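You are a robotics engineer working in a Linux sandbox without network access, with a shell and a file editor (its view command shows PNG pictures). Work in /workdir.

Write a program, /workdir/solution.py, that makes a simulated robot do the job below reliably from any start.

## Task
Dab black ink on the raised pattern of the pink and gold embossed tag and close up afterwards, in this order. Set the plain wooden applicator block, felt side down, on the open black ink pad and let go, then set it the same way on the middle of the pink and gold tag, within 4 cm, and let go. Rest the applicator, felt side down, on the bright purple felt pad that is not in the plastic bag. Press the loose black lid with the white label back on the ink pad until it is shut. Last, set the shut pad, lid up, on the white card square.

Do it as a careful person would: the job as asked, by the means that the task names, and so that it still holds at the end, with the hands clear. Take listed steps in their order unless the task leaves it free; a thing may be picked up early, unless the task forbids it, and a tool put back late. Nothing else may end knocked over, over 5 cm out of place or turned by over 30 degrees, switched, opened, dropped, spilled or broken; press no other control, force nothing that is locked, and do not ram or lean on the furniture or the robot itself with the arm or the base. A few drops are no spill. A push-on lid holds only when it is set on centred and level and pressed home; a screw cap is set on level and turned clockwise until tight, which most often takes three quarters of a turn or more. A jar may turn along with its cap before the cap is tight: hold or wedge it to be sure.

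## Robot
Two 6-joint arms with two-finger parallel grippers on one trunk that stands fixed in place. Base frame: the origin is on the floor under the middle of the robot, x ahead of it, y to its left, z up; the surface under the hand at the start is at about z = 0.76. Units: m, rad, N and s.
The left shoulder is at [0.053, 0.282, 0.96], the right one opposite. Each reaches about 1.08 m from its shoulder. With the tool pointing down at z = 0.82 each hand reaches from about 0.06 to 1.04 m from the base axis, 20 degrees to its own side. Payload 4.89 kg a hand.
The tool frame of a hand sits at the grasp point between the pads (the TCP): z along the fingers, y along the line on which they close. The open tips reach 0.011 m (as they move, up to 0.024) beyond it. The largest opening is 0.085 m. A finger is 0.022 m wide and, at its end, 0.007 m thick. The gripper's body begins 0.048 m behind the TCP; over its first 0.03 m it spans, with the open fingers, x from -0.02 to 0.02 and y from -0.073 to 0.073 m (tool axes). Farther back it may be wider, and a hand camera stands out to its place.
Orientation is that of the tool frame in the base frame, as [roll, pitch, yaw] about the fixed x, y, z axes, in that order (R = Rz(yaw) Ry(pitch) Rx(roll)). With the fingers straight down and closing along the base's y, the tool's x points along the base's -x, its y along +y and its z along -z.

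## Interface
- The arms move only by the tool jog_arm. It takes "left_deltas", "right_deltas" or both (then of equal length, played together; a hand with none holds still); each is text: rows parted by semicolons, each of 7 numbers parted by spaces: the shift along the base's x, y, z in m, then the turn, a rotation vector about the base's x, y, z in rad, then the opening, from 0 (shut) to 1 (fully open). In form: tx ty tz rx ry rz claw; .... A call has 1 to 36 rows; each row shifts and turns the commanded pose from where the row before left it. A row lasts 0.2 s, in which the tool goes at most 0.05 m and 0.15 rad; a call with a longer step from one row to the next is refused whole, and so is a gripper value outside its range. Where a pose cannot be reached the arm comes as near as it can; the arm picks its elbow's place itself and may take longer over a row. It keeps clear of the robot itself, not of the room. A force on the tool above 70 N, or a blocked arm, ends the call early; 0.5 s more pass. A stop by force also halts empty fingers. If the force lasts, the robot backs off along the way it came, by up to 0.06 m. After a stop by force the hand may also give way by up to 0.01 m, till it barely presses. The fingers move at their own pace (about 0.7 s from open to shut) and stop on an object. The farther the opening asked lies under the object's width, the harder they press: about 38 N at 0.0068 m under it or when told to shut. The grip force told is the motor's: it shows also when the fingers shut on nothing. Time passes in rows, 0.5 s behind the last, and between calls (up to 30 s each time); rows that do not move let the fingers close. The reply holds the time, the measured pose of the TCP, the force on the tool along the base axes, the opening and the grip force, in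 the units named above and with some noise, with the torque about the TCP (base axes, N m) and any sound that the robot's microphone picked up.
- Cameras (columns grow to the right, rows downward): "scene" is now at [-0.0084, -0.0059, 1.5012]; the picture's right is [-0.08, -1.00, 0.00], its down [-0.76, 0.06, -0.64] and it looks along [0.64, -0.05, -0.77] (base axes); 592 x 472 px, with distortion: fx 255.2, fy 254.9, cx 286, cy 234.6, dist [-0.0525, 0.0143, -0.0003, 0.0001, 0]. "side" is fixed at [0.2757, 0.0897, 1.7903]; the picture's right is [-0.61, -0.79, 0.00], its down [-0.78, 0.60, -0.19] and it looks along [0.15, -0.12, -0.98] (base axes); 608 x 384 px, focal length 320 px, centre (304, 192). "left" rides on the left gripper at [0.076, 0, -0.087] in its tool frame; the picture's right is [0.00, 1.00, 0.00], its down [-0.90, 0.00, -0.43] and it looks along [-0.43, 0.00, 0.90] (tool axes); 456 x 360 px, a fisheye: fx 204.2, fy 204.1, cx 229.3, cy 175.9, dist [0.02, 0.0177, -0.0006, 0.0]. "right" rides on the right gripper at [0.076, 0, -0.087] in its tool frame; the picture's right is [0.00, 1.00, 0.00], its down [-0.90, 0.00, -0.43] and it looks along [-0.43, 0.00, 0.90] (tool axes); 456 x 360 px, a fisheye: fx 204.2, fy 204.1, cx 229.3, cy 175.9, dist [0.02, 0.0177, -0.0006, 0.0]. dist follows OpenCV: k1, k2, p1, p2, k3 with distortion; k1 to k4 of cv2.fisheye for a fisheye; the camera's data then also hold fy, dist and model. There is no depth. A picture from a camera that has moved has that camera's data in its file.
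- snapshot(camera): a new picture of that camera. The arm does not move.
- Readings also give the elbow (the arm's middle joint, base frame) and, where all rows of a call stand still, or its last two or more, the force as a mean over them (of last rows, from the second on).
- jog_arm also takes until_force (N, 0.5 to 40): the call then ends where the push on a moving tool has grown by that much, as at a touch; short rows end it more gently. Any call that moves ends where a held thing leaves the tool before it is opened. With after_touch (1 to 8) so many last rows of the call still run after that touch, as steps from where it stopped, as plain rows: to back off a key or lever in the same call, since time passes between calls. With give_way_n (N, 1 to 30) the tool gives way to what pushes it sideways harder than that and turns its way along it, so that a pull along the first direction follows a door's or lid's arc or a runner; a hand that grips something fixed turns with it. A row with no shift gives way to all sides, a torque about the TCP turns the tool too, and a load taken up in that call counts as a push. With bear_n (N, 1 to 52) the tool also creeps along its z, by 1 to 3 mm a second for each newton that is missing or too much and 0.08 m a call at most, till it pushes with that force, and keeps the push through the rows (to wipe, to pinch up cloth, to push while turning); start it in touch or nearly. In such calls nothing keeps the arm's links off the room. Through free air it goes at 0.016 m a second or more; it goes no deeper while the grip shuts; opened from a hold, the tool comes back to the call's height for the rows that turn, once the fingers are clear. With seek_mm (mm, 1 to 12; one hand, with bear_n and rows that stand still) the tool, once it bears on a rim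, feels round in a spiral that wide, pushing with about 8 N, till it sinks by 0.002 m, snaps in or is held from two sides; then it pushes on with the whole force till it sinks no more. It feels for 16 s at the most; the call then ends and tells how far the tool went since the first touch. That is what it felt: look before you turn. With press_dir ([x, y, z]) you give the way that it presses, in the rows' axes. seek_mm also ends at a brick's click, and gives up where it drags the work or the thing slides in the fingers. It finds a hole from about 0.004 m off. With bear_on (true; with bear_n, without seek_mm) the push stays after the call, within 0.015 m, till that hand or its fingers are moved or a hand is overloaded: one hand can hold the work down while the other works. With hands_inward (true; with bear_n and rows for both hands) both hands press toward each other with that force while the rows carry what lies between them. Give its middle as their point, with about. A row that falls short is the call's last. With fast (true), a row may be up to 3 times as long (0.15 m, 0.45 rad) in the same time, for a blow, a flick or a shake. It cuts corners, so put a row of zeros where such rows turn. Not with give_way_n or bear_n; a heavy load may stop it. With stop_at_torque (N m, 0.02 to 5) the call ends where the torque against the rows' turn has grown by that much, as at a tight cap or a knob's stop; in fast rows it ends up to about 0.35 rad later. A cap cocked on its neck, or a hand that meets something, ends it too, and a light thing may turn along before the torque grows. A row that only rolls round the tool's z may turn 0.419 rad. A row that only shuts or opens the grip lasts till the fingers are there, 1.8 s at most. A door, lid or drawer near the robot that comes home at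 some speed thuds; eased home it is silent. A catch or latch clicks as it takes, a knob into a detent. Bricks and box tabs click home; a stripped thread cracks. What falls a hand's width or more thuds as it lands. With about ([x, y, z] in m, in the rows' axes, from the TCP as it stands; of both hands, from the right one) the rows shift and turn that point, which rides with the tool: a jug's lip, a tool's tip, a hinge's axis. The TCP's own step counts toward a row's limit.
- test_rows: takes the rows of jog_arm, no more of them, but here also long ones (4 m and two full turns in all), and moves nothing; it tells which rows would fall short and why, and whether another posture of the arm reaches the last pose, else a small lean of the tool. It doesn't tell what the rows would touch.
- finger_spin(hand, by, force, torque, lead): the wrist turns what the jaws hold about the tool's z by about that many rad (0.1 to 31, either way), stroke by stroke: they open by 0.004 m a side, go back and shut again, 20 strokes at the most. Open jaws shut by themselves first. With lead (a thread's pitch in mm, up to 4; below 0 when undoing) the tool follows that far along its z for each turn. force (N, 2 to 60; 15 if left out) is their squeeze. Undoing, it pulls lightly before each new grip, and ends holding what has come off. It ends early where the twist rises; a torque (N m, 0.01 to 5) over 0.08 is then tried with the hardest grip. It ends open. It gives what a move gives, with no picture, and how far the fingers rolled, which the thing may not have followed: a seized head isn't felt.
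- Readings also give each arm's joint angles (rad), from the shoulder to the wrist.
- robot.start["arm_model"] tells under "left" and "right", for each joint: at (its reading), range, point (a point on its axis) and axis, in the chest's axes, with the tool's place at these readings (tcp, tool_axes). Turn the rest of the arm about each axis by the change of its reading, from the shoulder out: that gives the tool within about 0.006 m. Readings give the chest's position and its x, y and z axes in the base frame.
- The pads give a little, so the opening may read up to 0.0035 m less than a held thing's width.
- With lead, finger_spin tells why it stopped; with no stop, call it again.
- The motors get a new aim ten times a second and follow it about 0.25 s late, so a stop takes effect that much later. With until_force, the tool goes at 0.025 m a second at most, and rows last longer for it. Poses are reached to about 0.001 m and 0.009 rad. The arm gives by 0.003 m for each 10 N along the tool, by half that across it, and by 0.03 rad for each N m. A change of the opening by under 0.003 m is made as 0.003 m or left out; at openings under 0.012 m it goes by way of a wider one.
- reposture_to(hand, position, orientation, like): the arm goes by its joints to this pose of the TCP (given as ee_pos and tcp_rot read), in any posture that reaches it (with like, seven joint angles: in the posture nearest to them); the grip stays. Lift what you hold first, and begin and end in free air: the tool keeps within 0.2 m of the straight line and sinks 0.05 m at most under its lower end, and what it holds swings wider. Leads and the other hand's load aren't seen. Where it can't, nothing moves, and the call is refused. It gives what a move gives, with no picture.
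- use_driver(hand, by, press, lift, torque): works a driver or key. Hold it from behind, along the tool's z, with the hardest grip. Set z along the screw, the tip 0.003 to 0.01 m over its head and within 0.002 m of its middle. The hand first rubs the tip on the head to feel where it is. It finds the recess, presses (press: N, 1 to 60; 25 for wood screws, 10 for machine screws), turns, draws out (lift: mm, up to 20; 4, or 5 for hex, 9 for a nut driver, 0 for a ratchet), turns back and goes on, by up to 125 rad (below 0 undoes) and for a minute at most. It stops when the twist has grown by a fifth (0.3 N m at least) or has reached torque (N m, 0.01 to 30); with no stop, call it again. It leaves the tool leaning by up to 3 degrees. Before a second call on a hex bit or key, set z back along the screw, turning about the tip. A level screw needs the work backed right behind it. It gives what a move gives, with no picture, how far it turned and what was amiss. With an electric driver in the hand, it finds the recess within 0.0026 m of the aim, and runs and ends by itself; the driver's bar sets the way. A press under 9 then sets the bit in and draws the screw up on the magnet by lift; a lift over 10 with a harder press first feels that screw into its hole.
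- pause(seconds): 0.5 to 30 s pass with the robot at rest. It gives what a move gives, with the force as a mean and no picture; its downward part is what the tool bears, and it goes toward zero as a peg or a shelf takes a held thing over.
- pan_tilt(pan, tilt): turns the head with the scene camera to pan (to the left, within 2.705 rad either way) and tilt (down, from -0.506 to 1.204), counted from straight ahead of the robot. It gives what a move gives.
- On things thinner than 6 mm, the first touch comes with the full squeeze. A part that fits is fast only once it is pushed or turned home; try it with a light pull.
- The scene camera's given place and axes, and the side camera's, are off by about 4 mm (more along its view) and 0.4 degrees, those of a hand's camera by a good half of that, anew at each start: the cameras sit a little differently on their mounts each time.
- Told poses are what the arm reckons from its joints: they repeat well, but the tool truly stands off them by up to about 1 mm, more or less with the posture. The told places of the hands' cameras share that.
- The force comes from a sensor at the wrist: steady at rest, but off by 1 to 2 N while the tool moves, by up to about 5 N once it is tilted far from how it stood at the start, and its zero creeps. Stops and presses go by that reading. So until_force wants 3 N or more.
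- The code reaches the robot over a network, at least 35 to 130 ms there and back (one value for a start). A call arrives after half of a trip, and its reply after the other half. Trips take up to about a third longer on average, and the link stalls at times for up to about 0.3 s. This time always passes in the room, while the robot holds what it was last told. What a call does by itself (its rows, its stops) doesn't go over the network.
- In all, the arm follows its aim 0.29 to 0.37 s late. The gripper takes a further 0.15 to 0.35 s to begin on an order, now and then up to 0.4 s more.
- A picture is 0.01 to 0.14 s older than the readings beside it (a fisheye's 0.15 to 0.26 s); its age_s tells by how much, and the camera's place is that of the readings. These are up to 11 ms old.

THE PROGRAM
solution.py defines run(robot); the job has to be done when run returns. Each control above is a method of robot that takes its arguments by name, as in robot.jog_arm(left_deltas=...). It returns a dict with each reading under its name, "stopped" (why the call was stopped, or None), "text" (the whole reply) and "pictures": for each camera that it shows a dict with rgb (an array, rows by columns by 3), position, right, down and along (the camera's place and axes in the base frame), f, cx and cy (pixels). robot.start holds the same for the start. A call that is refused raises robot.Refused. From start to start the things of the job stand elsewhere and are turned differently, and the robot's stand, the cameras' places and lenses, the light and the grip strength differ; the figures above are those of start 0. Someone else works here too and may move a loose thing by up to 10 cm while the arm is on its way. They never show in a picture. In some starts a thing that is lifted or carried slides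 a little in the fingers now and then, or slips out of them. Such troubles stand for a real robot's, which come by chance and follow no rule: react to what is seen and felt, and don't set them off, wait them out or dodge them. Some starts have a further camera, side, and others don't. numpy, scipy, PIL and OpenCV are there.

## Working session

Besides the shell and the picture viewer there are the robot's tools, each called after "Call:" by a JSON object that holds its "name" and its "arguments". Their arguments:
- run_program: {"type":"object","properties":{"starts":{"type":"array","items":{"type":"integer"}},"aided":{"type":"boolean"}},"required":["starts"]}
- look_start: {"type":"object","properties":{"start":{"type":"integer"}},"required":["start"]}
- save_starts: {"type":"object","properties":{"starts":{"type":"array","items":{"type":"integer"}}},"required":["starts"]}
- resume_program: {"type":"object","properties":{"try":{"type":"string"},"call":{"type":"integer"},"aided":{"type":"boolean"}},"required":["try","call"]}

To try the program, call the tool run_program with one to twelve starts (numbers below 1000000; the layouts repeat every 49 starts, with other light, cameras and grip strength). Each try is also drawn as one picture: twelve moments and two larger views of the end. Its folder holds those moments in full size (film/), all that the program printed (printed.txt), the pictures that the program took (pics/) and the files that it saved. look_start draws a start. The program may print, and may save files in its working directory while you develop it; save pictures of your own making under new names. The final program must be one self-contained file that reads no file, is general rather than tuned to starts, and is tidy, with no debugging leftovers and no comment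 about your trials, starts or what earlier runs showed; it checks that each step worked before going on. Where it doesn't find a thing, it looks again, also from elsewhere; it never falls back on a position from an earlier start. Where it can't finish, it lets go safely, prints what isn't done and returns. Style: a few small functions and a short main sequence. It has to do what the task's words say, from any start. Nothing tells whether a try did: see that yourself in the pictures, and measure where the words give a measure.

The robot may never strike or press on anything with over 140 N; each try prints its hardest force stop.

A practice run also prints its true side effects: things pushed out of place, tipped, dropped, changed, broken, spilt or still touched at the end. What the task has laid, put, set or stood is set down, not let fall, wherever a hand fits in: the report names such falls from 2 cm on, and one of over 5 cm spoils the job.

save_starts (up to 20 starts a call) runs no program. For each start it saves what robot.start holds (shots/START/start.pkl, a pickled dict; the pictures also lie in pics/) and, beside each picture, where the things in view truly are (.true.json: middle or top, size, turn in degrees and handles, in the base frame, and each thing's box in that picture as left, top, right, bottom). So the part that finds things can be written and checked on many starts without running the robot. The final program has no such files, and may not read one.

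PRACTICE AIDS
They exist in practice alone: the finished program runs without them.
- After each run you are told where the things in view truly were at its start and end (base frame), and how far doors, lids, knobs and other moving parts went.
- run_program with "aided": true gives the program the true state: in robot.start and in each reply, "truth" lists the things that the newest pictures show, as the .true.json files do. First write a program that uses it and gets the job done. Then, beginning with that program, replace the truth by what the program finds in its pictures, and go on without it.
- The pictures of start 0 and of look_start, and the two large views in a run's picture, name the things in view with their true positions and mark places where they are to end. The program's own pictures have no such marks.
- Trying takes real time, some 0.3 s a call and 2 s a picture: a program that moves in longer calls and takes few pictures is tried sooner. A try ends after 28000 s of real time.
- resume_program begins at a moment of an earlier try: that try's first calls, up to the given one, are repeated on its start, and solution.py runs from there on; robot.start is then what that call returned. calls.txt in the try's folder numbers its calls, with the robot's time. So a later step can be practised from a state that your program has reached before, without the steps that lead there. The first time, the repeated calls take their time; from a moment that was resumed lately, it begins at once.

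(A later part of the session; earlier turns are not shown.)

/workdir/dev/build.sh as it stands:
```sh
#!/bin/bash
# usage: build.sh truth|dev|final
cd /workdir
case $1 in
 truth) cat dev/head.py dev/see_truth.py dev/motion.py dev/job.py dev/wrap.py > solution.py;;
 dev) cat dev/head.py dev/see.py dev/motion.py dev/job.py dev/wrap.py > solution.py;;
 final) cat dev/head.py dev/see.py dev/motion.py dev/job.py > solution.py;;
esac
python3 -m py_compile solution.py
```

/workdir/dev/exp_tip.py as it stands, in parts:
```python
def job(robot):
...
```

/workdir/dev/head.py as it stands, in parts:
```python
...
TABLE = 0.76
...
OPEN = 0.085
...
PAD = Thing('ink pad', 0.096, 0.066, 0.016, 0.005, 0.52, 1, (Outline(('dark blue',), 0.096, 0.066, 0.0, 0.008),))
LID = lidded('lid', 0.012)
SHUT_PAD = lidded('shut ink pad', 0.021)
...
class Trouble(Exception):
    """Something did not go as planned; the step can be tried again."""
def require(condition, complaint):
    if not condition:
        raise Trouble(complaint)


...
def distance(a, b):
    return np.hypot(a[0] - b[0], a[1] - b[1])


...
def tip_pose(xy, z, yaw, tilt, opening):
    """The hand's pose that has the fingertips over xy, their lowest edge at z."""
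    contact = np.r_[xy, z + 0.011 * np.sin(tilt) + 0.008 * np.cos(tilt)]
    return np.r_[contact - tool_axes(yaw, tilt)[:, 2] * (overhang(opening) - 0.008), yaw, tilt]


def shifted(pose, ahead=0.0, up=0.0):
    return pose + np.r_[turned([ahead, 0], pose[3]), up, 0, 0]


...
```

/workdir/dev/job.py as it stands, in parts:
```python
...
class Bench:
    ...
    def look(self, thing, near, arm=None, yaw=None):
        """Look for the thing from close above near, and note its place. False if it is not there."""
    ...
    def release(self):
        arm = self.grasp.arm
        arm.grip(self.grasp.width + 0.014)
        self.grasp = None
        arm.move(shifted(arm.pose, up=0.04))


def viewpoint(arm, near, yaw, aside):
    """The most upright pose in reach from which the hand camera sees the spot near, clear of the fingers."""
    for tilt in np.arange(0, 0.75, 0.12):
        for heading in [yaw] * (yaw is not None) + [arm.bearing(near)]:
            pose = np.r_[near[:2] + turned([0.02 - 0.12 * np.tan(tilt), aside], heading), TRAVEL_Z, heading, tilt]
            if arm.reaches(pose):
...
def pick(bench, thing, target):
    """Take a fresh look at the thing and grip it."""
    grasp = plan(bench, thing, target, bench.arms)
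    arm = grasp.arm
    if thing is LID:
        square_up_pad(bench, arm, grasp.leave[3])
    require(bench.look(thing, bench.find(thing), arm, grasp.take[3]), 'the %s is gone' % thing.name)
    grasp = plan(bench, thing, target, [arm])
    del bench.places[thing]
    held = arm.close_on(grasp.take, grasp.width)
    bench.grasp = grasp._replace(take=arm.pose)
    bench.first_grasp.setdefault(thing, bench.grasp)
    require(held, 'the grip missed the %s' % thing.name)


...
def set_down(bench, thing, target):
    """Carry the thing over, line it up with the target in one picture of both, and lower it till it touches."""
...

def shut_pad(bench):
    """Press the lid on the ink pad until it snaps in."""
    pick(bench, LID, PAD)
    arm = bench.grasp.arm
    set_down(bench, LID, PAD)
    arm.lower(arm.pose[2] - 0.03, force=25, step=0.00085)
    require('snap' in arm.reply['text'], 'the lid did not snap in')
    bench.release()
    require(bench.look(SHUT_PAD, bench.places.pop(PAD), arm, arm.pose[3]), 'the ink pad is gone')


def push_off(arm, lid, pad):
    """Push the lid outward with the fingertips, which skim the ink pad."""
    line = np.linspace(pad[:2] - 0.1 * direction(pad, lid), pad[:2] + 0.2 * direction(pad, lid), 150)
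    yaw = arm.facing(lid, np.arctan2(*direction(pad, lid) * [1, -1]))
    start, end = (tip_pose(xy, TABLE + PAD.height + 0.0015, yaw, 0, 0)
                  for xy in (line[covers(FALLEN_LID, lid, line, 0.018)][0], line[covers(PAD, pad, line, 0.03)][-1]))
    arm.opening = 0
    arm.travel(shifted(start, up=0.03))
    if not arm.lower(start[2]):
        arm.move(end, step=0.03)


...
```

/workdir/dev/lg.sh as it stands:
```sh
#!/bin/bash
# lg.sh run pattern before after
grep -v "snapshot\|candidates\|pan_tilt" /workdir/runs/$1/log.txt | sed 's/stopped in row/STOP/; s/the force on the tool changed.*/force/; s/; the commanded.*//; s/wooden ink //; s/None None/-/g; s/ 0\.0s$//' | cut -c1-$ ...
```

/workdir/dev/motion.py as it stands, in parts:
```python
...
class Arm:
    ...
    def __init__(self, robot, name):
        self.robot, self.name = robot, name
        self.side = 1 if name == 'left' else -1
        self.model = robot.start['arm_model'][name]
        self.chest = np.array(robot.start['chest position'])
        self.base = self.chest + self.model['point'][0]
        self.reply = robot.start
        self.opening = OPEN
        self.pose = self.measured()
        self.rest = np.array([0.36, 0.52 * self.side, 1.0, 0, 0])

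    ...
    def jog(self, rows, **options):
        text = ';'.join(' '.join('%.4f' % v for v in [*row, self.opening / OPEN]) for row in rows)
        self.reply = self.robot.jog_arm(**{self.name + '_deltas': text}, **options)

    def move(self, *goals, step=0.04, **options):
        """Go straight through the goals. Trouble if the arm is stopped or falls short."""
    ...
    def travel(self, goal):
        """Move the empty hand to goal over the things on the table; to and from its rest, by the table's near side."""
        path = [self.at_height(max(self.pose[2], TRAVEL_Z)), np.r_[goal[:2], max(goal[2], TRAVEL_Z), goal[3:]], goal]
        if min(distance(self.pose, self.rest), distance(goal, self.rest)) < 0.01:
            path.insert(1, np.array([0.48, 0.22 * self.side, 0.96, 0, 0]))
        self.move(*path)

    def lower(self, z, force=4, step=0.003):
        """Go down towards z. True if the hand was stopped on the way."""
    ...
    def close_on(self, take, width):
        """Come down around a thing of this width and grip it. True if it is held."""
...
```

```bash
cd /workdir; for s in 150 235 232 249 210 263; do echo == $s; W=170 M=1 dev/lg.sh 056_start$s "GRIP" 2 18 | grep -v "^[0-9]* . [12]  t"; done
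```

```text
== 150
25 r 16 3.5 t 56.4 [0.563, -0.0641, 0.7901] [86.6 -0. ] [-0.2, 0.7, 1.2] 0.066 STOP 10 (right hand): force
   MOVED ink pad lid [0.562, -0.064, 0.783] -94.0 -> [0.563, -0.064, 0.776] -94.0 0 None
GRIP 20.3
28 r 4  t 60.6 [0.568, -0.0433, 0.8796] [86.6 -0. ] [-0.3, 0.4, 0.9] 0.0851
   recognise shut ink pad [0.5666, -0.0642, 0.76, 4.6492] true [0.563, -0.064, 0.76, -1.623] err 3.6 mm -0.6 deg 1.7s
30 r 4  t 65.1 [0.5663, -0.0645, 0.8174] [86.6 -0. ] [0.3, 0.4, 0.8] 0.0
31 r 14 4 t 67.4 [0.567, -0.0643, 0.8062] [86.6 -0. ] [-0.1, 0.4, 1.9] 0.0 STOP 9 (right hand): force
32 r 34 8 t 69.7 [0.5672, -0.0642, 0.8061] [86.6 -0. ] [-0.1, 0.3, 1.8] 0.0 STOP 8 (right hand): force
33 r 34 8 t 71.9 [0.5673, -0.0641, 0.8061] [86.6 -0. ] [-0.1, 0.2, 2.6] 0.0 STOP 8 (right hand): force
34 r 34 8 t 74.2 [0.5673, -0.0639, 0.8061] [86.6 -0. ] [-0.3, -0.1, 2.5] 0.0 STOP 8 (right hand): force
35 r 34 8 t 76.4 [0.5666, -0.0637, 0.806] [86.6 -0. ] [0.5, -0.5, 2.4] 0.0 STOP 8 (right hand): force
37 r 36 30 t 85.3 [0.5671, -0.0641, 0.8056] [86.6 -0. ] [-2.7, -1.4, 14.9] 0.0
38 r 15 30 t 89.1 [0.568, -0.0633, 0.806] [86.6 -0. ] [1.3, 0.3, 5.5] 0.0 STOP 15 (right hand): force
40 r 23  t 95.4 [0.3599, -0.5197, 0.9987] [ 0.2 -0. ] [0.1, 0.3, 0.7] 0.0
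== 235
24 r 16 3.5 t 55.8 [0.5543, -0.3058, 0.7903] [-19.5  -0. ] [-0.3, -0.3, 0.9] 0.0659 STOP 11 (right hand): force
   MOVED ink pad lid [0.557, -0.307, 0.783] 161.0 -> [0.557, -0.307, 0.776] 161.0 0 None
GRIP 20.8
27 r 4  t 60.3 [0.5752, -0.3119, 0.8796] [-19.5  -0. ] [-0.5, 0.5, 0.2] 0.0853
   recognise shut ink pad [0.5558, -0.3054, 0.76, 2.7981] true [0.557, -0.307, 0.76, -0.349] err 2.0 mm 0.3 deg 2.2s
29 r 4  t 65.1 [0.5557, -0.3055, 0.8174] [-19.5  -0. ] [0.0, 0.1, 0.5] 0.0
30 r 14 4 t 67.6 [0.5555, -0.3058, 0.8055] [-19.5  -0. ] [0.5, -0.2, 1.0] 0.0 STOP 9 (right hand): force
31 r 34 8 t 69.9 [0.5558, -0.3057, 0.8055] [-19.5   0.1] [0.7, -0.4, 1.9] 0.0 STOP 8 (right hand): force
32 r 34 8 t 72.1 [0.556, -0.3057, 0.8055] [-19.5   0.1] [0.3, 0.0, 2.6] 0.0 STOP 8 (right hand): force
33 r 34 8 t 74.3 [0.5564, -0.3054, 0.8055] [-19.5   0.1] [0.3, -0.2, 2.3] 0.0 STOP 8 (right hand): force
34 r 34 8 t 76.5 [0.5564, -0.3053, 0.8056] [-19.5  -0. ] [0.3, -0.2, 2.5] 0.0 STOP 8 (right hand): force
36 r 36 30 t 85.7 [0.5562, -0.3056, 0.8052] [-19.5   0.1] [-2.7, -0.3, 15.4] 0.0
37 r 15 30 t 89.3 [0.5576, -0.3056, 0.8056] [-19.5   0.1] [0.5, 0.5, 4.7] 0.0 STOP 15 (right hand): force
39 r 16  t 94.4 [0.3601, -0.5199, 0.9983] [0.  0.2] [0.1, 0.4, -0.1] 0.0
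== 232
25 r 16 3.5 t 57.6 [0.5722, -0.2229, 0.7907] [ 8.4 -0.1] [0.0, 0.2, 0.8] 0.066 STOP 10 (right hand): force
   MOVED ink pad lid [0.575, -0.223, 0.783] -171.0 -> [0.575, -0.223, 0.776] -171.0 1 None
GRIP 19.5
28 r 4  t 61.6 [0.5922, -0.2234, 0.8797] [ 8.4 -0.1] [0.2, -0.4, -1.0] 0.0853
   recognise shut ink pad [0.5732, -0.226, 0.76, 3.2909] true [0.575, -0.223, 0.76, -2.985] err 3.5 mm -0.4 deg 1.7s
30 r 4  t 65.9 [0.5731, -0.2257, 0.8172] [ 8.4 -0.1] [-0.2, 0.0, 0.2] 0.0
31 r 14 4 t 68.1 [0.5729, -0.2256, 0.8058] [ 8.4 -0.1] [0.3, -0.2, 0.4] 0.0 STOP 8 (right hand): force
32 r 34 8 t 70.4 [0.5732, -0.2256, 0.8057] [ 8.4 -0. ] [0.5, -0.5, 1.1] 0.0 STOP 8 (right hand): force
33 r 34 8 t 72.6 [0.5734, -0.2256, 0.8057] [ 8.4 -0. ] [0.2, -0.6, 1.4] 0.0 STOP 8 (right hand): force
34 r 34 8 t 74.8 [0.5735, -0.2258, 0.8058] [ 8.4 -0.1] [0.1, -0.4, 0.9] 0.0 STOP 8 (right hand): force
35 r 34 8 t 77.0 [0.5734, -0.2257, 0.8058] [ 8.4 -0. ] [0.3, -0.2, 1.0] 0.0 STOP 8 (right hand): force
37 r 36 30 t 85.8 [0.5738, -0.2259, 0.8054] [8.4 0.2] [-1.1, -0.2, 13.8] 0.0
38 r 15 30 t 89.4 [0.5751, -0.2255, 0.8057] [8.4 0.3] [1.7, 0.3, 3.7] 0.0 STOP 14 (right hand): force
40 r 16  t 94.3 [0.3594, -0.5196, 0.9988] [ 0.  -0.2] [0.0, 0.2, -0.2] 0.0
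== 249
25 r 16 3.5 t 58.2 [0.6163, -0.1651, 0.7897] [67.2  0. ] [0.1, -0.7, 1.9] 0.066 STOP 12 (right hand): force
   MOVED ink pad lid [0.616, -0.166, 0.783] -113.0 -> [0.616, -0.166, 0.776] -113.0 0 None
GRIP 20.7
28 r 4  t 62.2 [0.6221, -0.145, 0.8801] [67.2  0. ] [0.2, -0.5, 0.2] 0.0852
   recognise shut ink pad [0.6155, -0.1646, 0.76, 4.3129] true [0.615, -0.166, 0.76, -1.972] err 1.5 mm 0.1 deg 2.2s
30 r 4  t 67.0 [0.6152, -0.1641, 0.8178] [67.2  0. ] [0.6, 0.3, 1.0] 0.0
31 r 14 4 t 69.3 [0.6155, -0.1645, 0.8064] [67.2  0. ] [0.0, -0.2, 1.8] 0.0 STOP 9 (right hand): force
32 r 34 8 t 71.6 [0.6158, -0.1644, 0.8064] [67.2  0.1] [0.0, -0.1, 2.0] 0.0 STOP 9 (right hand): force
33 r 34 8 t 74.1 [0.6158, -0.1643, 0.8064] [67.2  0. ] [0.5, -0.1, 2.3] 0.0 STOP 9 (right hand): force
34 r 34 8 t 76.6 [0.6158, -0.1642, 0.8064] [67.2  0.1] [0.2, 0.0, 2.2] 0.0 STOP 10 (right hand): force
35 r 34 8 t 79.1 [0.6158, -0.1641, 0.8064] [67.2  0.2] [0.2, 0.1, 2.0] 0.0 STOP 10 (right hand): force
37 r 36 30 t 88.0 [0.6157, -0.164, 0.806] [67.2 -0. ] [-2.7, -0.9, 14.6] 0.0
38 r 16 30 t 91.9 [0.617, -0.1639, 0.8063] [67.2  0.2] [0.1, 0.3, 5.7] 0.0 STOP 16 (right hand): force
40 r 21  t 97.7 [0.3598, -0.5197, 0.9982] [ 0.1 -0.2] [0.4, 0.1, 0.3] 0.0
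== 210
26 l 16 3.5 t 63.1 [0.6185, -0.1792, 0.7898] [-64.7  -0.1] [-0.1, 0.3, 0.9] 0.0659 STOP 12 (left hand): force
   MOVED ink pad lid [0.618, -0.179, 0.784] -65.0 -> [0.619, -0.179, 0.776] -65.0 0 None
GRIP 19.5
29 l 4  t 66.9 [0.6287, -0.1985, 0.8796] [-64.7  -0.1] [-0.1, -0.1, 0.3] 0.0851
   recognise shut ink pad [0.6179, -0.1801, 0.76, 5.1558] true [0.619, -0.179, 0.76, -1.134] err 1.5 mm 0.4 deg 1.7s
31 l 4  t 71.2 [0.6177, -0.1795, 0.8171] [-64.7  -0.1] [0.1, 0.3, 0.3] 0.0
32 l 14 4 t 73.5 [0.6181, -0.1795, 0.8051] [-64.7  -0.1] [-0.1, -0.1, 0.9] 0.0 STOP 9 (left hand): force
33 l 34 8 t 76.1 [0.6183, -0.1797, 0.805] [-64.7  -0.1] [0.2, 0.0, 1.6] 0.0 STOP 10 (left hand): force
34 l 34 8 t 78.5 [0.6184, -0.1798, 0.805] [-64.7  -0.1] [0.1, 0.1, 1.7] 0.0 STOP 9 (left hand): force
35 l 34 8 t 80.9 [0.6184, -0.1799, 0.805] [-64.7  -0.1] [0.3, 0.7, 2.1] 0.0 STOP 9 (left hand): force
36 l 34 8 t 83.4 [0.6184, -0.18, 0.805] [-64.7  -0.1] [0.6, 0.5, 1.6] 0.0 STOP 10 (left hand): force
38 l 36 30 t 92.1 [0.6186, -0.1805, 0.8048] [-64.7  -0. ] [-2.3, 1.7, 11.8] 0.0
39 l 14 30 t 95.6 [0.6191, -0.1811, 0.8043] [-64.7   0.3] [-4.3, 3.3, 35.7] 0.0
PRINT TROUBLE the left hand fell short
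41 l 23  t 101.7 [0.3591, 0.5201, 1.0008] [0.2 0.3] [-0.4, -0.4, 0.1] 0.0
== 263
26 l 16 3.5 t 64.6 [0.5289, -0.1098, 0.7892] [-32.2  -0.2] [0.1, 0.6, 1.5] 0.066 STOP 12 (left hand): force
   MOVED ink pad lid [0.53, -0.11, 0.784] -33.0 -> [0.53, -0.11, 0.776] -33.0 0 None
GRIP 40.5
29 l 4  t 68.6 [0.55, -0.1179, 0.8801] [-32.2  -0.2] [-0.4, 0.3, 0.5] 0.0848
   recognise shut ink pad [0.532, -0.1088, 0.76, 5.713] true [0.53, -0.11, 0.76, -0.559] err 2.3 mm -0.7 deg 1.7s
31 l 4  t 73.1 [0.5318, -0.1089, 0.8182] [-32.2  -0.2] [-0.5, 0.2, 0.4] 0.0
32 l 14 4 t 75.6 [0.532, -0.109, 0.8052] [-32.2  -0.1] [0.0, -0.3, 1.5] 0.0 STOP 9 (left hand): force
33 l 34 8 t 77.8 [0.5321, -0.1091, 0.8052] [-32.2  -0.1] [-0.5, -0.1, 3.1] 0.0 STOP 8 (left hand): force
34 l 34 8 t 80.0 [0.5323, -0.1092, 0.8052] [-32.2  -0.1] [0.1, 0.0, 2.9] 0.0 STOP 8 (left hand): force
35 l 34 8 t 82.6 [0.5322, -0.1092, 0.8052] [-32.2   0.1] [0.6, -0.4, 1.8] 0.0 STOP 10 (left hand): force
36 l 34 8 t 85.1 [0.5323, -0.1092, 0.8052] [-32.2   0.1] [-0.2, 0.5, 3.4] 0.0 STOP 9 (left hand): force
38 l 36 30 t 94.0 [0.5323, -0.1094, 0.8048] [-32.2   0.1] [-2.7, 2.5, 14.0] 0.0
39 l 14 30 t 97.5 [0.5333, -0.1099, 0.8044] [-32.2   0.4] [-6.3, 5.2, 40.0] 0.0
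PRINT TROUBLE the left hand fell short
41 l 21  t 103.5 [0.36, 0.5188, 1.0002] [-0.2 -0. ] [0.1, 0.0, 0.4] 0.0
```

```bash
cd /workdir; grep -H "heard" runs/056_*/log.txt | cut -c1-200; for s in 150 235 263; do grep -A12 "GRIP" runs/056_start$s/log.txt | grep -v snapshot | head -5| cut -c1-170; done; grep -h "heard" runs/05[345]_*/log.txt | sed 's/stopped in row/STOP/; s/the force on the tool changed.*//' | cut -c1-150
```

```text
runs/056_start150/log.txt:36 r 1  t 77.4 [0.5662, -0.0641, 0.8349] [86.6 -0. ] [0.5, 0.0, 0.5] 0.0 heard: snap
runs/056_start210/log.txt:37 l 1  t 84.3 [0.6184, -0.1799, 0.8339] [-64.7  -0.1] [0.1, -0.4, -0.6] 0.0 heard: snap
runs/056_start232/log.txt:36 r 1  t 77.9 [0.5733, -0.2258, 0.8349] [ 8.4 -0. ] [0.1, 0.6, -0.4] 0.0 heard: snap
runs/056_start235/log.txt:35 r 1  t 77.7 [0.5555, -0.3055, 0.8353] [-19.5   0.1] [-0.3, 0.0, 0.0] 0.0 heard: snap
runs/056_start249/log.txt:36 r 1  t 80.0 [0.615, -0.1641, 0.8358] [67.2  0. ] [0.4, -0.4, 0.1] 0.0 heard: snap
runs/056_start263/log.txt:37 l 1  t 86.0 [0.532, -0.1087, 0.834] [-32.2   0.1] [-0.3, -0.3, -0.4] 0.0 heard: snap
GRIP 20.3
26 r 1  t 57.9 [0.563, -0.0642, 0.7901] [86.6 -0. ] [0.0, 0.9, 0.7] 0.0805
27 r 2  t 59.1 [0.5624, -0.0647, 0.8296] [86.6 -0. ] [-0.6, 0.3, -0.2] 0.0805
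28 r 4  t 60.6 [0.568, -0.0433, 0.8796] [86.6 -0. ] [-0.3, 0.4, 0.9] 0.0851
   recognise shut ink pad [0.5666, -0.0642, 0.76, 4.6492] true [0.563, -0.064, 0.76, -1.623] err 3.6 mm -0.6 deg 1.7s
GRIP 20.8
25 r 1  t 57.4 [0.5543, -0.3058, 0.7903] [-19.5  -0. ] [0.1, 0.0, 0.2] 0.0803
26 r 2  t 58.7 [0.5541, -0.3061, 0.8303] [-19.5   0.1] [-0.2, -0.1, -0.7] 0.0803
27 r 4  t 60.3 [0.5752, -0.3119, 0.8796] [-19.5  -0. ] [-0.5, 0.5, 0.2] 0.0853
   recognise shut ink pad [0.5558, -0.3054, 0.76, 2.7981] true [0.557, -0.307, 0.76, -0.349] err 2.0 mm 0.3 deg 2.2s
GRIP 40.5
27 l 1  t 65.9 [0.5289, -0.1098, 0.7892] [-32.2  -0.2] [0.5, 0.5, 0.2] 0.0799
28 l 2  t 67.0 [0.5291, -0.1097, 0.829] [-32.2  -0.1] [-0.2, 0.0, -0.2] 0.0799
29 l 4  t 68.6 [0.55, -0.1179, 0.8801] [-32.2  -0.2] [-0.4, 0.3, 0.5] 0.0848
   recognise shut ink pad [0.532, -0.1088, 0.76, 5.713] true [0.53, -0.11, 0.76, -0.559] err 2.3 mm -0.7 deg 1.7s
70 l 36 25 t 155.1 [0.614, -0.0818, 0.7883] [-59.7   0.1] [0.5, 0.1, 1.5] 0.0661 heard: snap STOP 18 (left hand): 
135 r 36 25 t 321.2 [0.5701, -0.3049, 0.7834] [-23.2  -0. ] [-0.6, 0.6, 1.4] 0.0659 heard: snap STOP 21 (right hand): 
79 r 36 25 t 192.8 [0.5708, -0.1545, 0.7887] [90.8  0.1] [-0.2, -0.2, 2.4] 0.066 heard: snap STOP 16 (right hand): 
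81 l 36 25 t 201.1 [0.6706, -0.108, 0.7926] [-68.6  -0.2] [0.3, 0.1, 1.3] 0.066 heard: snap STOP 20 (left hand): 
82 r 36 25 t 222.8 [0.6361, -0.2215, 0.7891] [34.  -0.1] [1.0, 0.1, 2.5] 0.0661 heard: snap STOP 16 (right hand): 
78 r 36 25 t 188.7 [0.6166, -0.0996, 0.7853] [68.5  0.3] [-0.5, 0.1, -0.3] 0.066 heard: snap STOP 20 (right hand): 
79 r 36 25 t 206.2 [0.6221, -0.2333, 0.7833] [-14.  -0.] [0.9, 0.2, 2.9] 0.0659 heard: snap STOP 23 (right hand): 
76 r 36 25 t 191.9 [0.635, -0.0118, 0.7886] [67.2  0.1] [-0.2, 0.5, 1.6] 0.0659 heard: snap STOP 18 (right hand): 
80 r 36 25 t 200.4 [0.6162, -0.1369, 0.795] [-9.3 -0. ] [0.6, -0.6, 1.4] 0.0661 heard: snap STOP 17 (right hand): 
82 r 36 25 t 219.7 [0.6092, -0.2372, 0.7893] [65.2 -0.2] [0.9, 0.1, 0.6] 0.066 heard: snap STOP 16 (right hand): 
79 r 36 25 t 197.1 [0.6664, -0.0571, 0.7883] [88.4 -0.1] [0.3, 0.5, 1.1] 0.066 heard: snap STOP 20 (right hand): 
78 r 36 25 t 193.9 [0.5613, -0.0627, 0.7835] [86.6  0.3] [-0.2, 0.1, 1.2] 0.0659 heard: snap STOP 23 (right hand): 
154 r 36 25 t 331.8 [0.744, 0.0103, 0.7835] [11.8  0.5] [0.3, -0.3, 1.7] 0.066 heard: snap STOP 25 (right hand): 
284 r 36 25 t 656.2 [0.4136, 0.0019, 0.7831] [81.5 -0.3] [0.1, -0.8, -0.1] 0.066 heard: snap STOP 19 (right hand): 
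130 r 36 25 t 307.4 [0.5672, -0.1465, 0.7834] [40.2  0.3] [0.7, 0.0, 1.0] 0.0659 heard: snap STOP 24 (right hand): 
159 r 36 25 t 380.2 [0.711, -0.1529, 0.7886] [53.1 -0.1] [-0.1, -0.8, 1.5] 0.066 heard: snap STOP 19 (right hand): 
171 l 36 25 t 400.2 [0.6964, -0.092, 0.7881] [-55.1   0.4] [0.0, 0.3, 0.6] 0.066 heard: snap STOP 20 (left hand): 
164 l 36 25 t 383.5 [0.5669, -0.1777, 0.7891] [-59.7   0.3] [-0.1, 0.0, 0.6] 0.066 heard: snap STOP 19 (left hand): 
27 l 36 25 t 70.1 [0.6201, -0.1806, 0.777] [-64.6   0.4] [-0.5, 0.3, 1.2] 0.0659 heard: snap STOP 34 (left hand): 
25 r 36 25 t 57.6 [0.6621, -0.1448, 0.7834] [78.   0.1] [-0.2, -0.2, 1.8] 0.0661 heard: snap STOP 24 (right hand): 
26 r 36 25 t 62.9 [0.5725, -0.2229, 0.7833] [8.8 0.2] [0.6, -0.3, 1.1] 0.066 heard: snap STOP 22 (right hand): 
25 r 36 25 t 60.9 [0.5563, -0.3063, 0.7832] [-19.7   0.2] [0.4, 0.5, 2.1] 0.0659 heard: snap STOP 22 (right hand): 
26 r 36 25 t 59.3 [0.5616, -0.0635, 0.7835] [86.9  0.1] [-0.2, 0.6, 1.1] 0.0659 heard: snap STOP 24 (right hand): 
26 r 36 25 t 63.6 [0.6176, -0.1647, 0.7841] [65.9 -0. ] [0.7, 0.0, 1.2] 0.066 heard: snap STOP 23 (right hand): 
27 l 36 25 t 68.0 [0.5298, -0.1103, 0.7887] [-32.4   0.1] [-0.2, -0.3, 2.1] 0.066 heard: snap STOP 18 (left hand): 
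```

```bash
cd /workdir; cat > solution.py <<'EOF'
def run(robot):
    R=lambda o:(o['t'],o['right_ee_pos'],o['right_wrist_force'],[l[:300] for l in o['text'].split('\n') if not l.startswith(('left_','right_','t:','chest','head','left j','right j'))])
    def jog(dz,n,g=0,**k):
        o=robot.jog_arm(right_deltas=';'.join(['0 0 %.4f 0 0 0 %.3f'%(dz,g)]*n),**k); print(dz,k,R(o)); return o
    jog(-0.002,14,until_force=3)
    jog(0.001,5)
    for f in (4,6,8,11,15,20):
        o=jog(-0.0006,36,until_force=f)
        print(R(robot.pause(seconds=1)))
        o=jog(0.001,5)
        if 'snap' in o['text']: break
    jog(0.03,1)
EOF
```

```text
(no output)
```

Call:
{"name": "resume_program", "arguments": {"try": "056_start150", "call": 30}}

```text
start 150: the program ran to its end; ended at 116 s after 21 calls; force stops 0; side effects: none; picture: runs/057_start150/film.png
truly, at the start (base frame, m): wooden ink applicator middle [0.722, 0.247, 0.773], turned -29.0 degrees; black ink pad middle [0.559, -0.065, 0.768], turned -94.0 degrees; inked embossed tag middle [0.411, 0.383, 0.761], turned -142.0 degrees; purple felt pad middle [0.916, 0.124, 0.761], its own corners [[0.891, 0.131, 0.761], [0.916, 0.103, 0.761], [0.936, 0.113, 0.761], [0.918, 0.147, 0.761]], 100% lying open; white mount board square middle [0.469, -0.35, 0.761], turned -52.0 degrees; fluted lid middle [0.671, 0.339, 0.78], turned -120.0 degrees; embossing powder jar middle [0.671, 0.339, 0.771], turned -120.0 degrees; foil tape roll middle [0.756, 0.397, 0.768], turned -90.0 degrees; green felt pad middle [0.794, 0.335, 0.77], its own corners [[0.772, 0.346, 0.766], [0.789, 0.313, 0.771], [0.813, 0.323, 0.774], [0.8, 0.357, 0.77]], 100% lying open; tan felt pad middle [0.79, 0.337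, 0.767], its own corners [[0.772, 0.353, 0.763], [0.784, 0.316, 0.768], [0.807, 0.323, 0.771], [0.799, 0.359, 0.766]], 100% lying open; clean felt pad middle [0.795, 0.327, 0.763], its own corners [[0.785, 0.348, 0.762], [0.771, 0.326, 0.764], [0.805, 0.307, 0.765], [0.82, 0.328, 0.762]], 100% lying open; magenta felt pad middle [0.807, 0.359, 0.765], its own corners [[0.798, 0.373, 0.762], [0.785, 0.352, 0.762], [0.817, 0.344, 0.767], [0.829, 0.367, 0.768]], 100% lying open; clear plastic bag middle [0.843, 0.361, 0.766]; pink felt pad middle [0.836, 0.359, 0.762], its own corners [[0.814, 0.368, 0.762], [0.819, 0.343, 0.762], [0.857, 0.35, 0.762], [0.854, 0.376, 0.763]], 100% lying open; violet felt pad middle [0.844, 0.341, 0.767], its own corners [[0.823, 0.356, 0.77], [0.82, 0.326, 0.767], [0.865, 0.325, 0.765], [0.868, 0.357, 0.768]], 100% lying open; speckled grey felt pad middle [0.826, 0.245, 0.762], its own corners [[0.803, 0.261, 0.761], [0.804, 0.232, 0.762], [0.848, 0.23, 0.762], [0.848, 0.258, 0.761]], 100% lying open
truly, at the end (base frame, m): wooden ink applicator middle [0.722, 0.247, 0.773], turned -29.0 degrees; black ink pad middle [0.564, -0.063, 0.768], turned -93.0 degrees; inked embossed tag middle [0.411, 0.383, 0.761], turned -142.0 degrees; purple felt pad middle [0.916, 0.124, 0.761], its own corners [[0.891, 0.131, 0.761], [0.916, 0.103, 0.761], [0.936, 0.113, 0.761], [0.918, 0.147, 0.761]], 100% lying open; white mount board square middle [0.469, -0.35, 0.761], turned -52.0 degrees; ink pad lid middle [0.564, -0.063, 0.776], turned -94.0 degrees; embossed silver tag middle [0.805, -0.099, 0.761], turned -82.0 degrees; stained craft sheet middle [0.748, 0.125, 0.76], its own corners [[0.602, 0.226, 0.76], [0.616, 0.006, 0.76], [0.894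, 0.024, 0.76], [0.88, 0.244, 0.76]], 100% lying open; smooth foil tag middle [0.83, -0.211, 0.761], turned -94.0 degrees; black felt pad middle [0.844, 0.208, 0.762], its own corners [[0.825, 0.224, 0.762], [0.825, 0.195, 0.762], [0.861, 0.192, 0.762], [0.867, 0.222, 0.762]], 100% lying open; upper die middle [0.812, -0.385, 0.848], slid to -0.0 (shut 0.0, open 0.038); speckled grey felt pad middle [0.826, 0.245, 0.762], its own corners [[0.803, 0.261, 0.761], [0.804, 0.232, 0.762], [0.848, 0.23, 0.762], [0.848, 0.258, 0.761]], 100% lying open; embossing press middle [0.82, -0.385, 0.837], turned -90.0 degrees; fluted lid middle [0.671, 0.339, 0.78], turned -120.0 degrees; embossing powder jar middle [0.671, 0.339, 0.771], turned -120.0 degrees
truly, parts that move: press lever turns from 0 (shut) to 80 (open) degrees: -0 at the start, -0 to -0 on the way, -0 at the end; upper die slides from 0 (shut) to 38 (open) mm: -0 at the start, -0 to -0 on the way, -0 at the end
in row 8 (right hand): the force on the tool changed by as much as was asked; the commanded pose now lies on the row's line, as far along as the tool got"])
0.001 {} (69.1, [0.5666, -0.0646, 0.8102], [0.8, 0.6, -0.1], ['heard: snap'])
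-0.0006 {'until_force': 4} (72.3, [0.5668, -0.0643, 0.806], [-0.1, 0.5, 1.2], ["stopped in row 12 (right hand): the force on the tool changed by as much as was asked; the commanded pose now lies on the row's line, as far along as the tool got"])
(74.0, [0.5668, -0.0643, 0.806], [-0.3, 0.3, 0.8], [])
0.001 {} (75.8, [0.5666, -0.0645, 0.811], [0.1, 0.3, 0.0], [])
-0.0006 {'until_force': 6} (79.3, [0.567, -0.0645, 0.8059], [0.1, 0.3, 0.6], ["stopped in row 14 (right hand): the force on the tool changed by as much as was asked; the commanded pose now lies on the row's line, as far along as the tool got"])
(81.0, [0.567, -0.0645, 0.8059], [0.0, 0.0, 0.4], [])
0.001 {} (82.7, [0.5667, -0.0644, 0.8104], [0.4, 0.7, 0.2], [])
-0.0006 {'until_force': 8} (86.6, [0.5667, -0.0643, 0.8059], [0.1, 0.0, 1.2], ["stopped in row 16 (right hand): the force on the tool changed by as much as was asked; the commanded pose now lies on the row's line, as far along as the tool got"])
(88.2, [0.5667, -0.0644, 0.8059], [-0.2, -0.2, 0.9], [])
0.001 {} (90.0, [0.5666, -0.0645, 0.8106], [-0.3, -0.1, 0.6], [])
-0.0006 {'until_force': 11} (94.2, [0.5672, -0.0641, 0.806], [0.2, 0.5, 1.5], ["stopped in row 18 (right hand): the force on the tool changed by as much as was asked; the commanded pose now lies on the row's line, as far along as the tool got"])
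(95.8, [0.5672, -0.0641, 0.806], [0.0, 0.1, 0.9], [])
0.001 {} (97.6, [0.5669, -0.0643, 0.8103], [-0.7, -0.2, 0.4], [])
-0.0006 {'until_force': 15} (102.5, [0.5674, -0.0641, 0.8058], [0.4, 0.7, 2.2], ["stopped in row 21 (right hand): the force on the tool changed by as much as was asked; the commanded pose now lies on the row's line, as far along as the tool got"])
(104.1, [0.5674, -0.0642, 0.8058], [0.2, 0.2, 2.0], [])
0.001 {} (105.9, [0.5662, -0.0642, 0.8102], [0.2, -0.6, 0.4], [])
-0.0006 {'until_force': 20} (111.3, [0.5669, -0.0638, 0.8059], [0.4, 0.1, 2.8], ["stopped in row 24 (right hand): the force on the tool changed by as much as was asked; the commanded pose now lies on the row's line, as far along as the tool got"])
(112.9, [0.5669, -0.0638, 0.806], [0.3, 0.2, 1.8], [])
0.001 {} (114.7, [0.5667, -0.0639, 0.8102], [0.6, 0.2, -0.2], [])
0.03 {} (115.6, [0.5663, -0.0642, 0.8402], [0.4, 0.0, 0.2], [])
```

```bash
cd /workdir; cat > solution.py <<'EOF'
def run(robot):
    R=lambda o:(o['t'],o['right_ee_pos'],o['right_wrist_force'],o['right_gripper_width'],[l[:30] for l in o['text'].split('\n') if not l.startswith(('left_','right_','t:','chest','head','left j','right j'))])
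    def jog(dz,n,g=0,**k):
        o=robot.jog_arm(right_deltas=';'.join(['0 0 %.4f 0 0 0 %.3f'%(dz,g)]*n),**k); print(dz,k,R(o)); return o
    def tr():
        o=robot.snapshot(camera='right'); o=robot.snapshot(camera='scene')
        print([(t['name'],t['centre']) for t in o['truth'] if 'ink pad' in t['name']])
    o=jog(-0.002,14,until_force=3)
    o=jog(0.001,5)
    o=jog(0,1,g=0.95)
    o=jog((0.7895-o['right_ee_pos'][2])/5,5,g=0.95)
    jog(0,1,g=0.68)
    jog(0.004,5,g=0.68); tr()
    jog(-0.002,12,g=0.68,until_force=3.5)
    jog(0,1,g=0.95); jog(0.03,2,g=0.95)
    robot.pan_tilt(pan=0.0, tilt=-0.4)
EOF
```

```text
(no output)
```

Call:
{"name": "resume_program", "arguments": {"try": "056_start150", "call": 30, "aided": true}}

```text
start 150: the program ran to its end; ended at 85 s after 12 calls; force stops 0; side effects: none; picture: runs/058_start150/film.png
truly, at the start (base frame, m): wooden ink applicator middle [0.722, 0.247, 0.773], turned -29.0 degrees; black ink pad middle [0.559, -0.065, 0.768], turned -94.0 degrees; inked embossed tag middle [0.411, 0.383, 0.761], turned -142.0 degrees; purple felt pad middle [0.916, 0.124, 0.761], its own corners [[0.891, 0.131, 0.761], [0.916, 0.103, 0.761], [0.936, 0.113, 0.761], [0.918, 0.147, 0.761]], 100% lying open; white mount board square middle [0.469, -0.35, 0.761], turned -52.0 degrees; fluted lid middle [0.671, 0.339, 0.78], turned -120.0 degrees; embossing powder jar middle [0.671, 0.339, 0.771], turned -120.0 degrees; foil tape roll middle [0.756, 0.397, 0.768], turned -90.0 degrees; green felt pad middle [0.794, 0.335, 0.77], its own corners [[0.772, 0.346, 0.766], [0.789, 0.313, 0.771], [0.813, 0.323, 0.774], [0.8, 0.357, 0.77]], 100% lying open; tan felt pad middle [0.79, 0.337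, 0.767], its own corners [[0.772, 0.353, 0.763], [0.784, 0.316, 0.768], [0.807, 0.323, 0.771], [0.799, 0.359, 0.766]], 100% lying open; clean felt pad middle [0.795, 0.327, 0.763], its own corners [[0.785, 0.348, 0.762], [0.771, 0.326, 0.764], [0.805, 0.307, 0.765], [0.82, 0.328, 0.762]], 100% lying open; magenta felt pad middle [0.807, 0.359, 0.765], its own corners [[0.798, 0.373, 0.762], [0.785, 0.352, 0.762], [0.817, 0.344, 0.767], [0.829, 0.367, 0.768]], 100% lying open; clear plastic bag middle [0.843, 0.361, 0.766]; pink felt pad middle [0.836, 0.359, 0.762], its own corners [[0.814, 0.368, 0.762], [0.819, 0.343, 0.762], [0.857, 0.35, 0.762], [0.854, 0.376, 0.763]], 100% lying open; violet felt pad middle [0.844, 0.341, 0.767], its own corners [[0.823, 0.356, 0.77], [0.82, 0.326, 0.767], [0.865, 0.325, 0.765], [0.868, 0.357, 0.768]], 100% lying open; speckled grey felt pad middle [0.826, 0.245, 0.762], its own corners [[0.803, 0.261, 0.761], [0.804, 0.232, 0.762], [0.848, 0.23, 0.762], [0.848, 0.258, 0.761]], 100% lying open
truly, at the end (base frame, m): wooden ink applicator middle [0.722, 0.247, 0.773], turned -29.0 degrees; black ink pad middle [0.567, -0.064, 0.768], turned -93.0 degrees; inked embossed tag middle [0.411, 0.383, 0.761], turned -142.0 degrees; purple felt pad middle [0.916, 0.124, 0.761], its own corners [[0.891, 0.131, 0.761], [0.916, 0.103, 0.761], [0.936, 0.113, 0.761], [0.918, 0.147, 0.761]], 100% lying open; white mount board square middle [0.469, -0.35, 0.761], turned -52.0 degrees; ink pad lid middle [0.567, -0.064, 0.776], turned -93.0 degrees; embossed silver tag middle [0.805, -0.099, 0.761], turned -82.0 degrees; stained craft sheet middle [0.748, 0.125, 0.76], its own corners [[0.602, 0.226, 0.76], [0.616, 0.006, 0.76], [0.894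, 0.024, 0.76], [0.88, 0.244, 0.76]], 100% lying open; smooth foil tag middle [0.83, -0.211, 0.761], turned -94.0 degrees; black felt pad middle [0.844, 0.208, 0.762], its own corners [[0.825, 0.224, 0.762], [0.825, 0.195, 0.762], [0.861, 0.192, 0.762], [0.867, 0.222, 0.762]], 100% lying open; upper die middle [0.812, -0.385, 0.848], slid to -0.0 (shut 0.0, open 0.038); speckled grey felt pad middle [0.826, 0.245, 0.762], its own corners [[0.803, 0.261, 0.761], [0.804, 0.232, 0.762], [0.848, 0.23, 0.762], [0.848, 0.258, 0.761]], 100% lying open; embossing press middle [0.82, -0.385, 0.837], turned -90.0 degrees; fluted lid middle [0.671, 0.339, 0.78], turned -120.0 degrees; embossing powder jar middle [0.671, 0.339, 0.771], turned -120.0 degrees
truly, parts that move: upper die slides from 0 (shut) to 38 (open) mm: -0 at the start, -0 to -0 on the way, -0 at the end
-0.002 {'until_force': 3} (67.4, [0.567, -0.0644, 0.8059], [0.0, 0.3, 1.5], 0.0, ['stopped in row 8 (right hand):'])
0.001 {} (69.2, [0.5666, -0.0646, 0.8109], [-0.3, 0.4, 0.4], 0.0, ['heard: snap'])
0 {} (70.9, [0.5666, -0.0646, 0.8108], [-0.4, 0.3, 0.4], 0.0812, [])
-0.004259999999999997 {} (72.7, [0.5669, -0.0644, 0.7892], [0.0, 0.5, 0.7], 0.0809, [])
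0 {} (74.8, [0.5669, -0.0644, 0.7893], [0.1, 0.4, 0.4], 0.066, [])
0.004 {} (76.6, [0.5669, -0.0646, 0.8092], [0.2, -0.1, -0.2], 0.066, [])
[('black ink pad', [0.567, -0.064, 0.788]), ('ink pad lid', [0.567, -0.064, 0.795])]
-0.002 {'until_force': 3.5} (80.0, [0.5671, -0.0644, 0.7897], [0.2, 0.3, 1.5], 0.066, ['stopped in row 12 (right hand)'])
0 {} (81.3, [0.5671, -0.0644, 0.7897], [0.1, 0.2, 1.4], 0.0812, [])
0.03 {} (82.5, [0.5663, -0.0642, 0.8493], [0.8, 0.6, 0.9], 0.0812, [])
```

```bash
cd /workdir; cp dev/job.py dev/job_v4.py; cp dev/motion.py dev/motion_v4.py; python3 - <<'EOF'
p='dev/job.py'; s=open(p).read()
a=s.index('def shut_pad(bench):'); b=s.index('def push_off(')
s=s[:a]+'''def shut_pad(bench):
    """Set the lid on the ink pad and press on its middle with the fingertips. Unless it snaps in, take it again."""
    pick(bench, LID, PAD)
    grasp, arm = bench.grasp, bench.grasp.arm
    arm.heard_snap = False
    set_down(bench, LID, PAD)
    pose, pad = arm.pose, bench.places.pop(PAD)
    bench.release()
    lies = bench.look(SHUT_PAD, pad, arm, pose[3]) and distance(bench.places[SHUT_PAD], pad) < 0.012
    require(lies, 'the lid is not on the ink pad')
    top = tip_pose(bench.places[SHUT_PAD][:2], TABLE + SHUT_PAD.height, *pose[3:], 0)
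    arm.opening = 0
    arm.travel(shifted(top, up=0.012))
    arm.lower(top[2] - 0.016, force=22, step=0.001)
    arm.move(shifted(top, up=0.03), step=0.01)
    if not arm.heard_snap:
        bench.take_again(grasp, pose)
        raise Trouble('the lid did not snap in')


'''+s[b:]
s=s.replace('''        bench.grasp = grasp
        arm.close_on(pose, grasp.width)
        raise Trouble('the %s has moved' % target.name)''','''        bench.take_again(grasp, pose)
        raise Trouble('the %s has moved' % target.name)''')
s=s.replace('''        arm.move(shifted(arm.pose, up=0.04))

''','''        arm.move(shifted(arm.pose, up=0.04))

    def take_again(self, grasp, pose):
        """Grip a thing where it was just released, so that it can be put back."""
        self.grasp = grasp
        grasp.arm.close_on(pose, grasp.width)

''',1)
open(p,'w').write(s)
p='dev/motion.py'; s=open(p).read()
s=s.replace('''        self.opening = OPEN
        self.pose''','''        self.heard_snap = False
        self.opening = OPEN
        self.pose''',1)
s=s.replace('''text}, **options)
''','''text}, **options)
        self.heard_snap |= 'snap' in self.reply['text']
''',1)
open(p,'w').write(s)
EOF
dev/build.sh dev; grep -n "take_again\|heard_snap" solution.py
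```

```text
309:        self.heard_snap = False
355:        self.heard_snap |= 'snap' in self.reply['text']
512:    def take_again(self, grasp, pose):
660:        bench.take_again(grasp, pose)
677:    arm.heard_snap = False
688:    if not arm.heard_snap:
689:        bench.take_again(grasp, pose)
```

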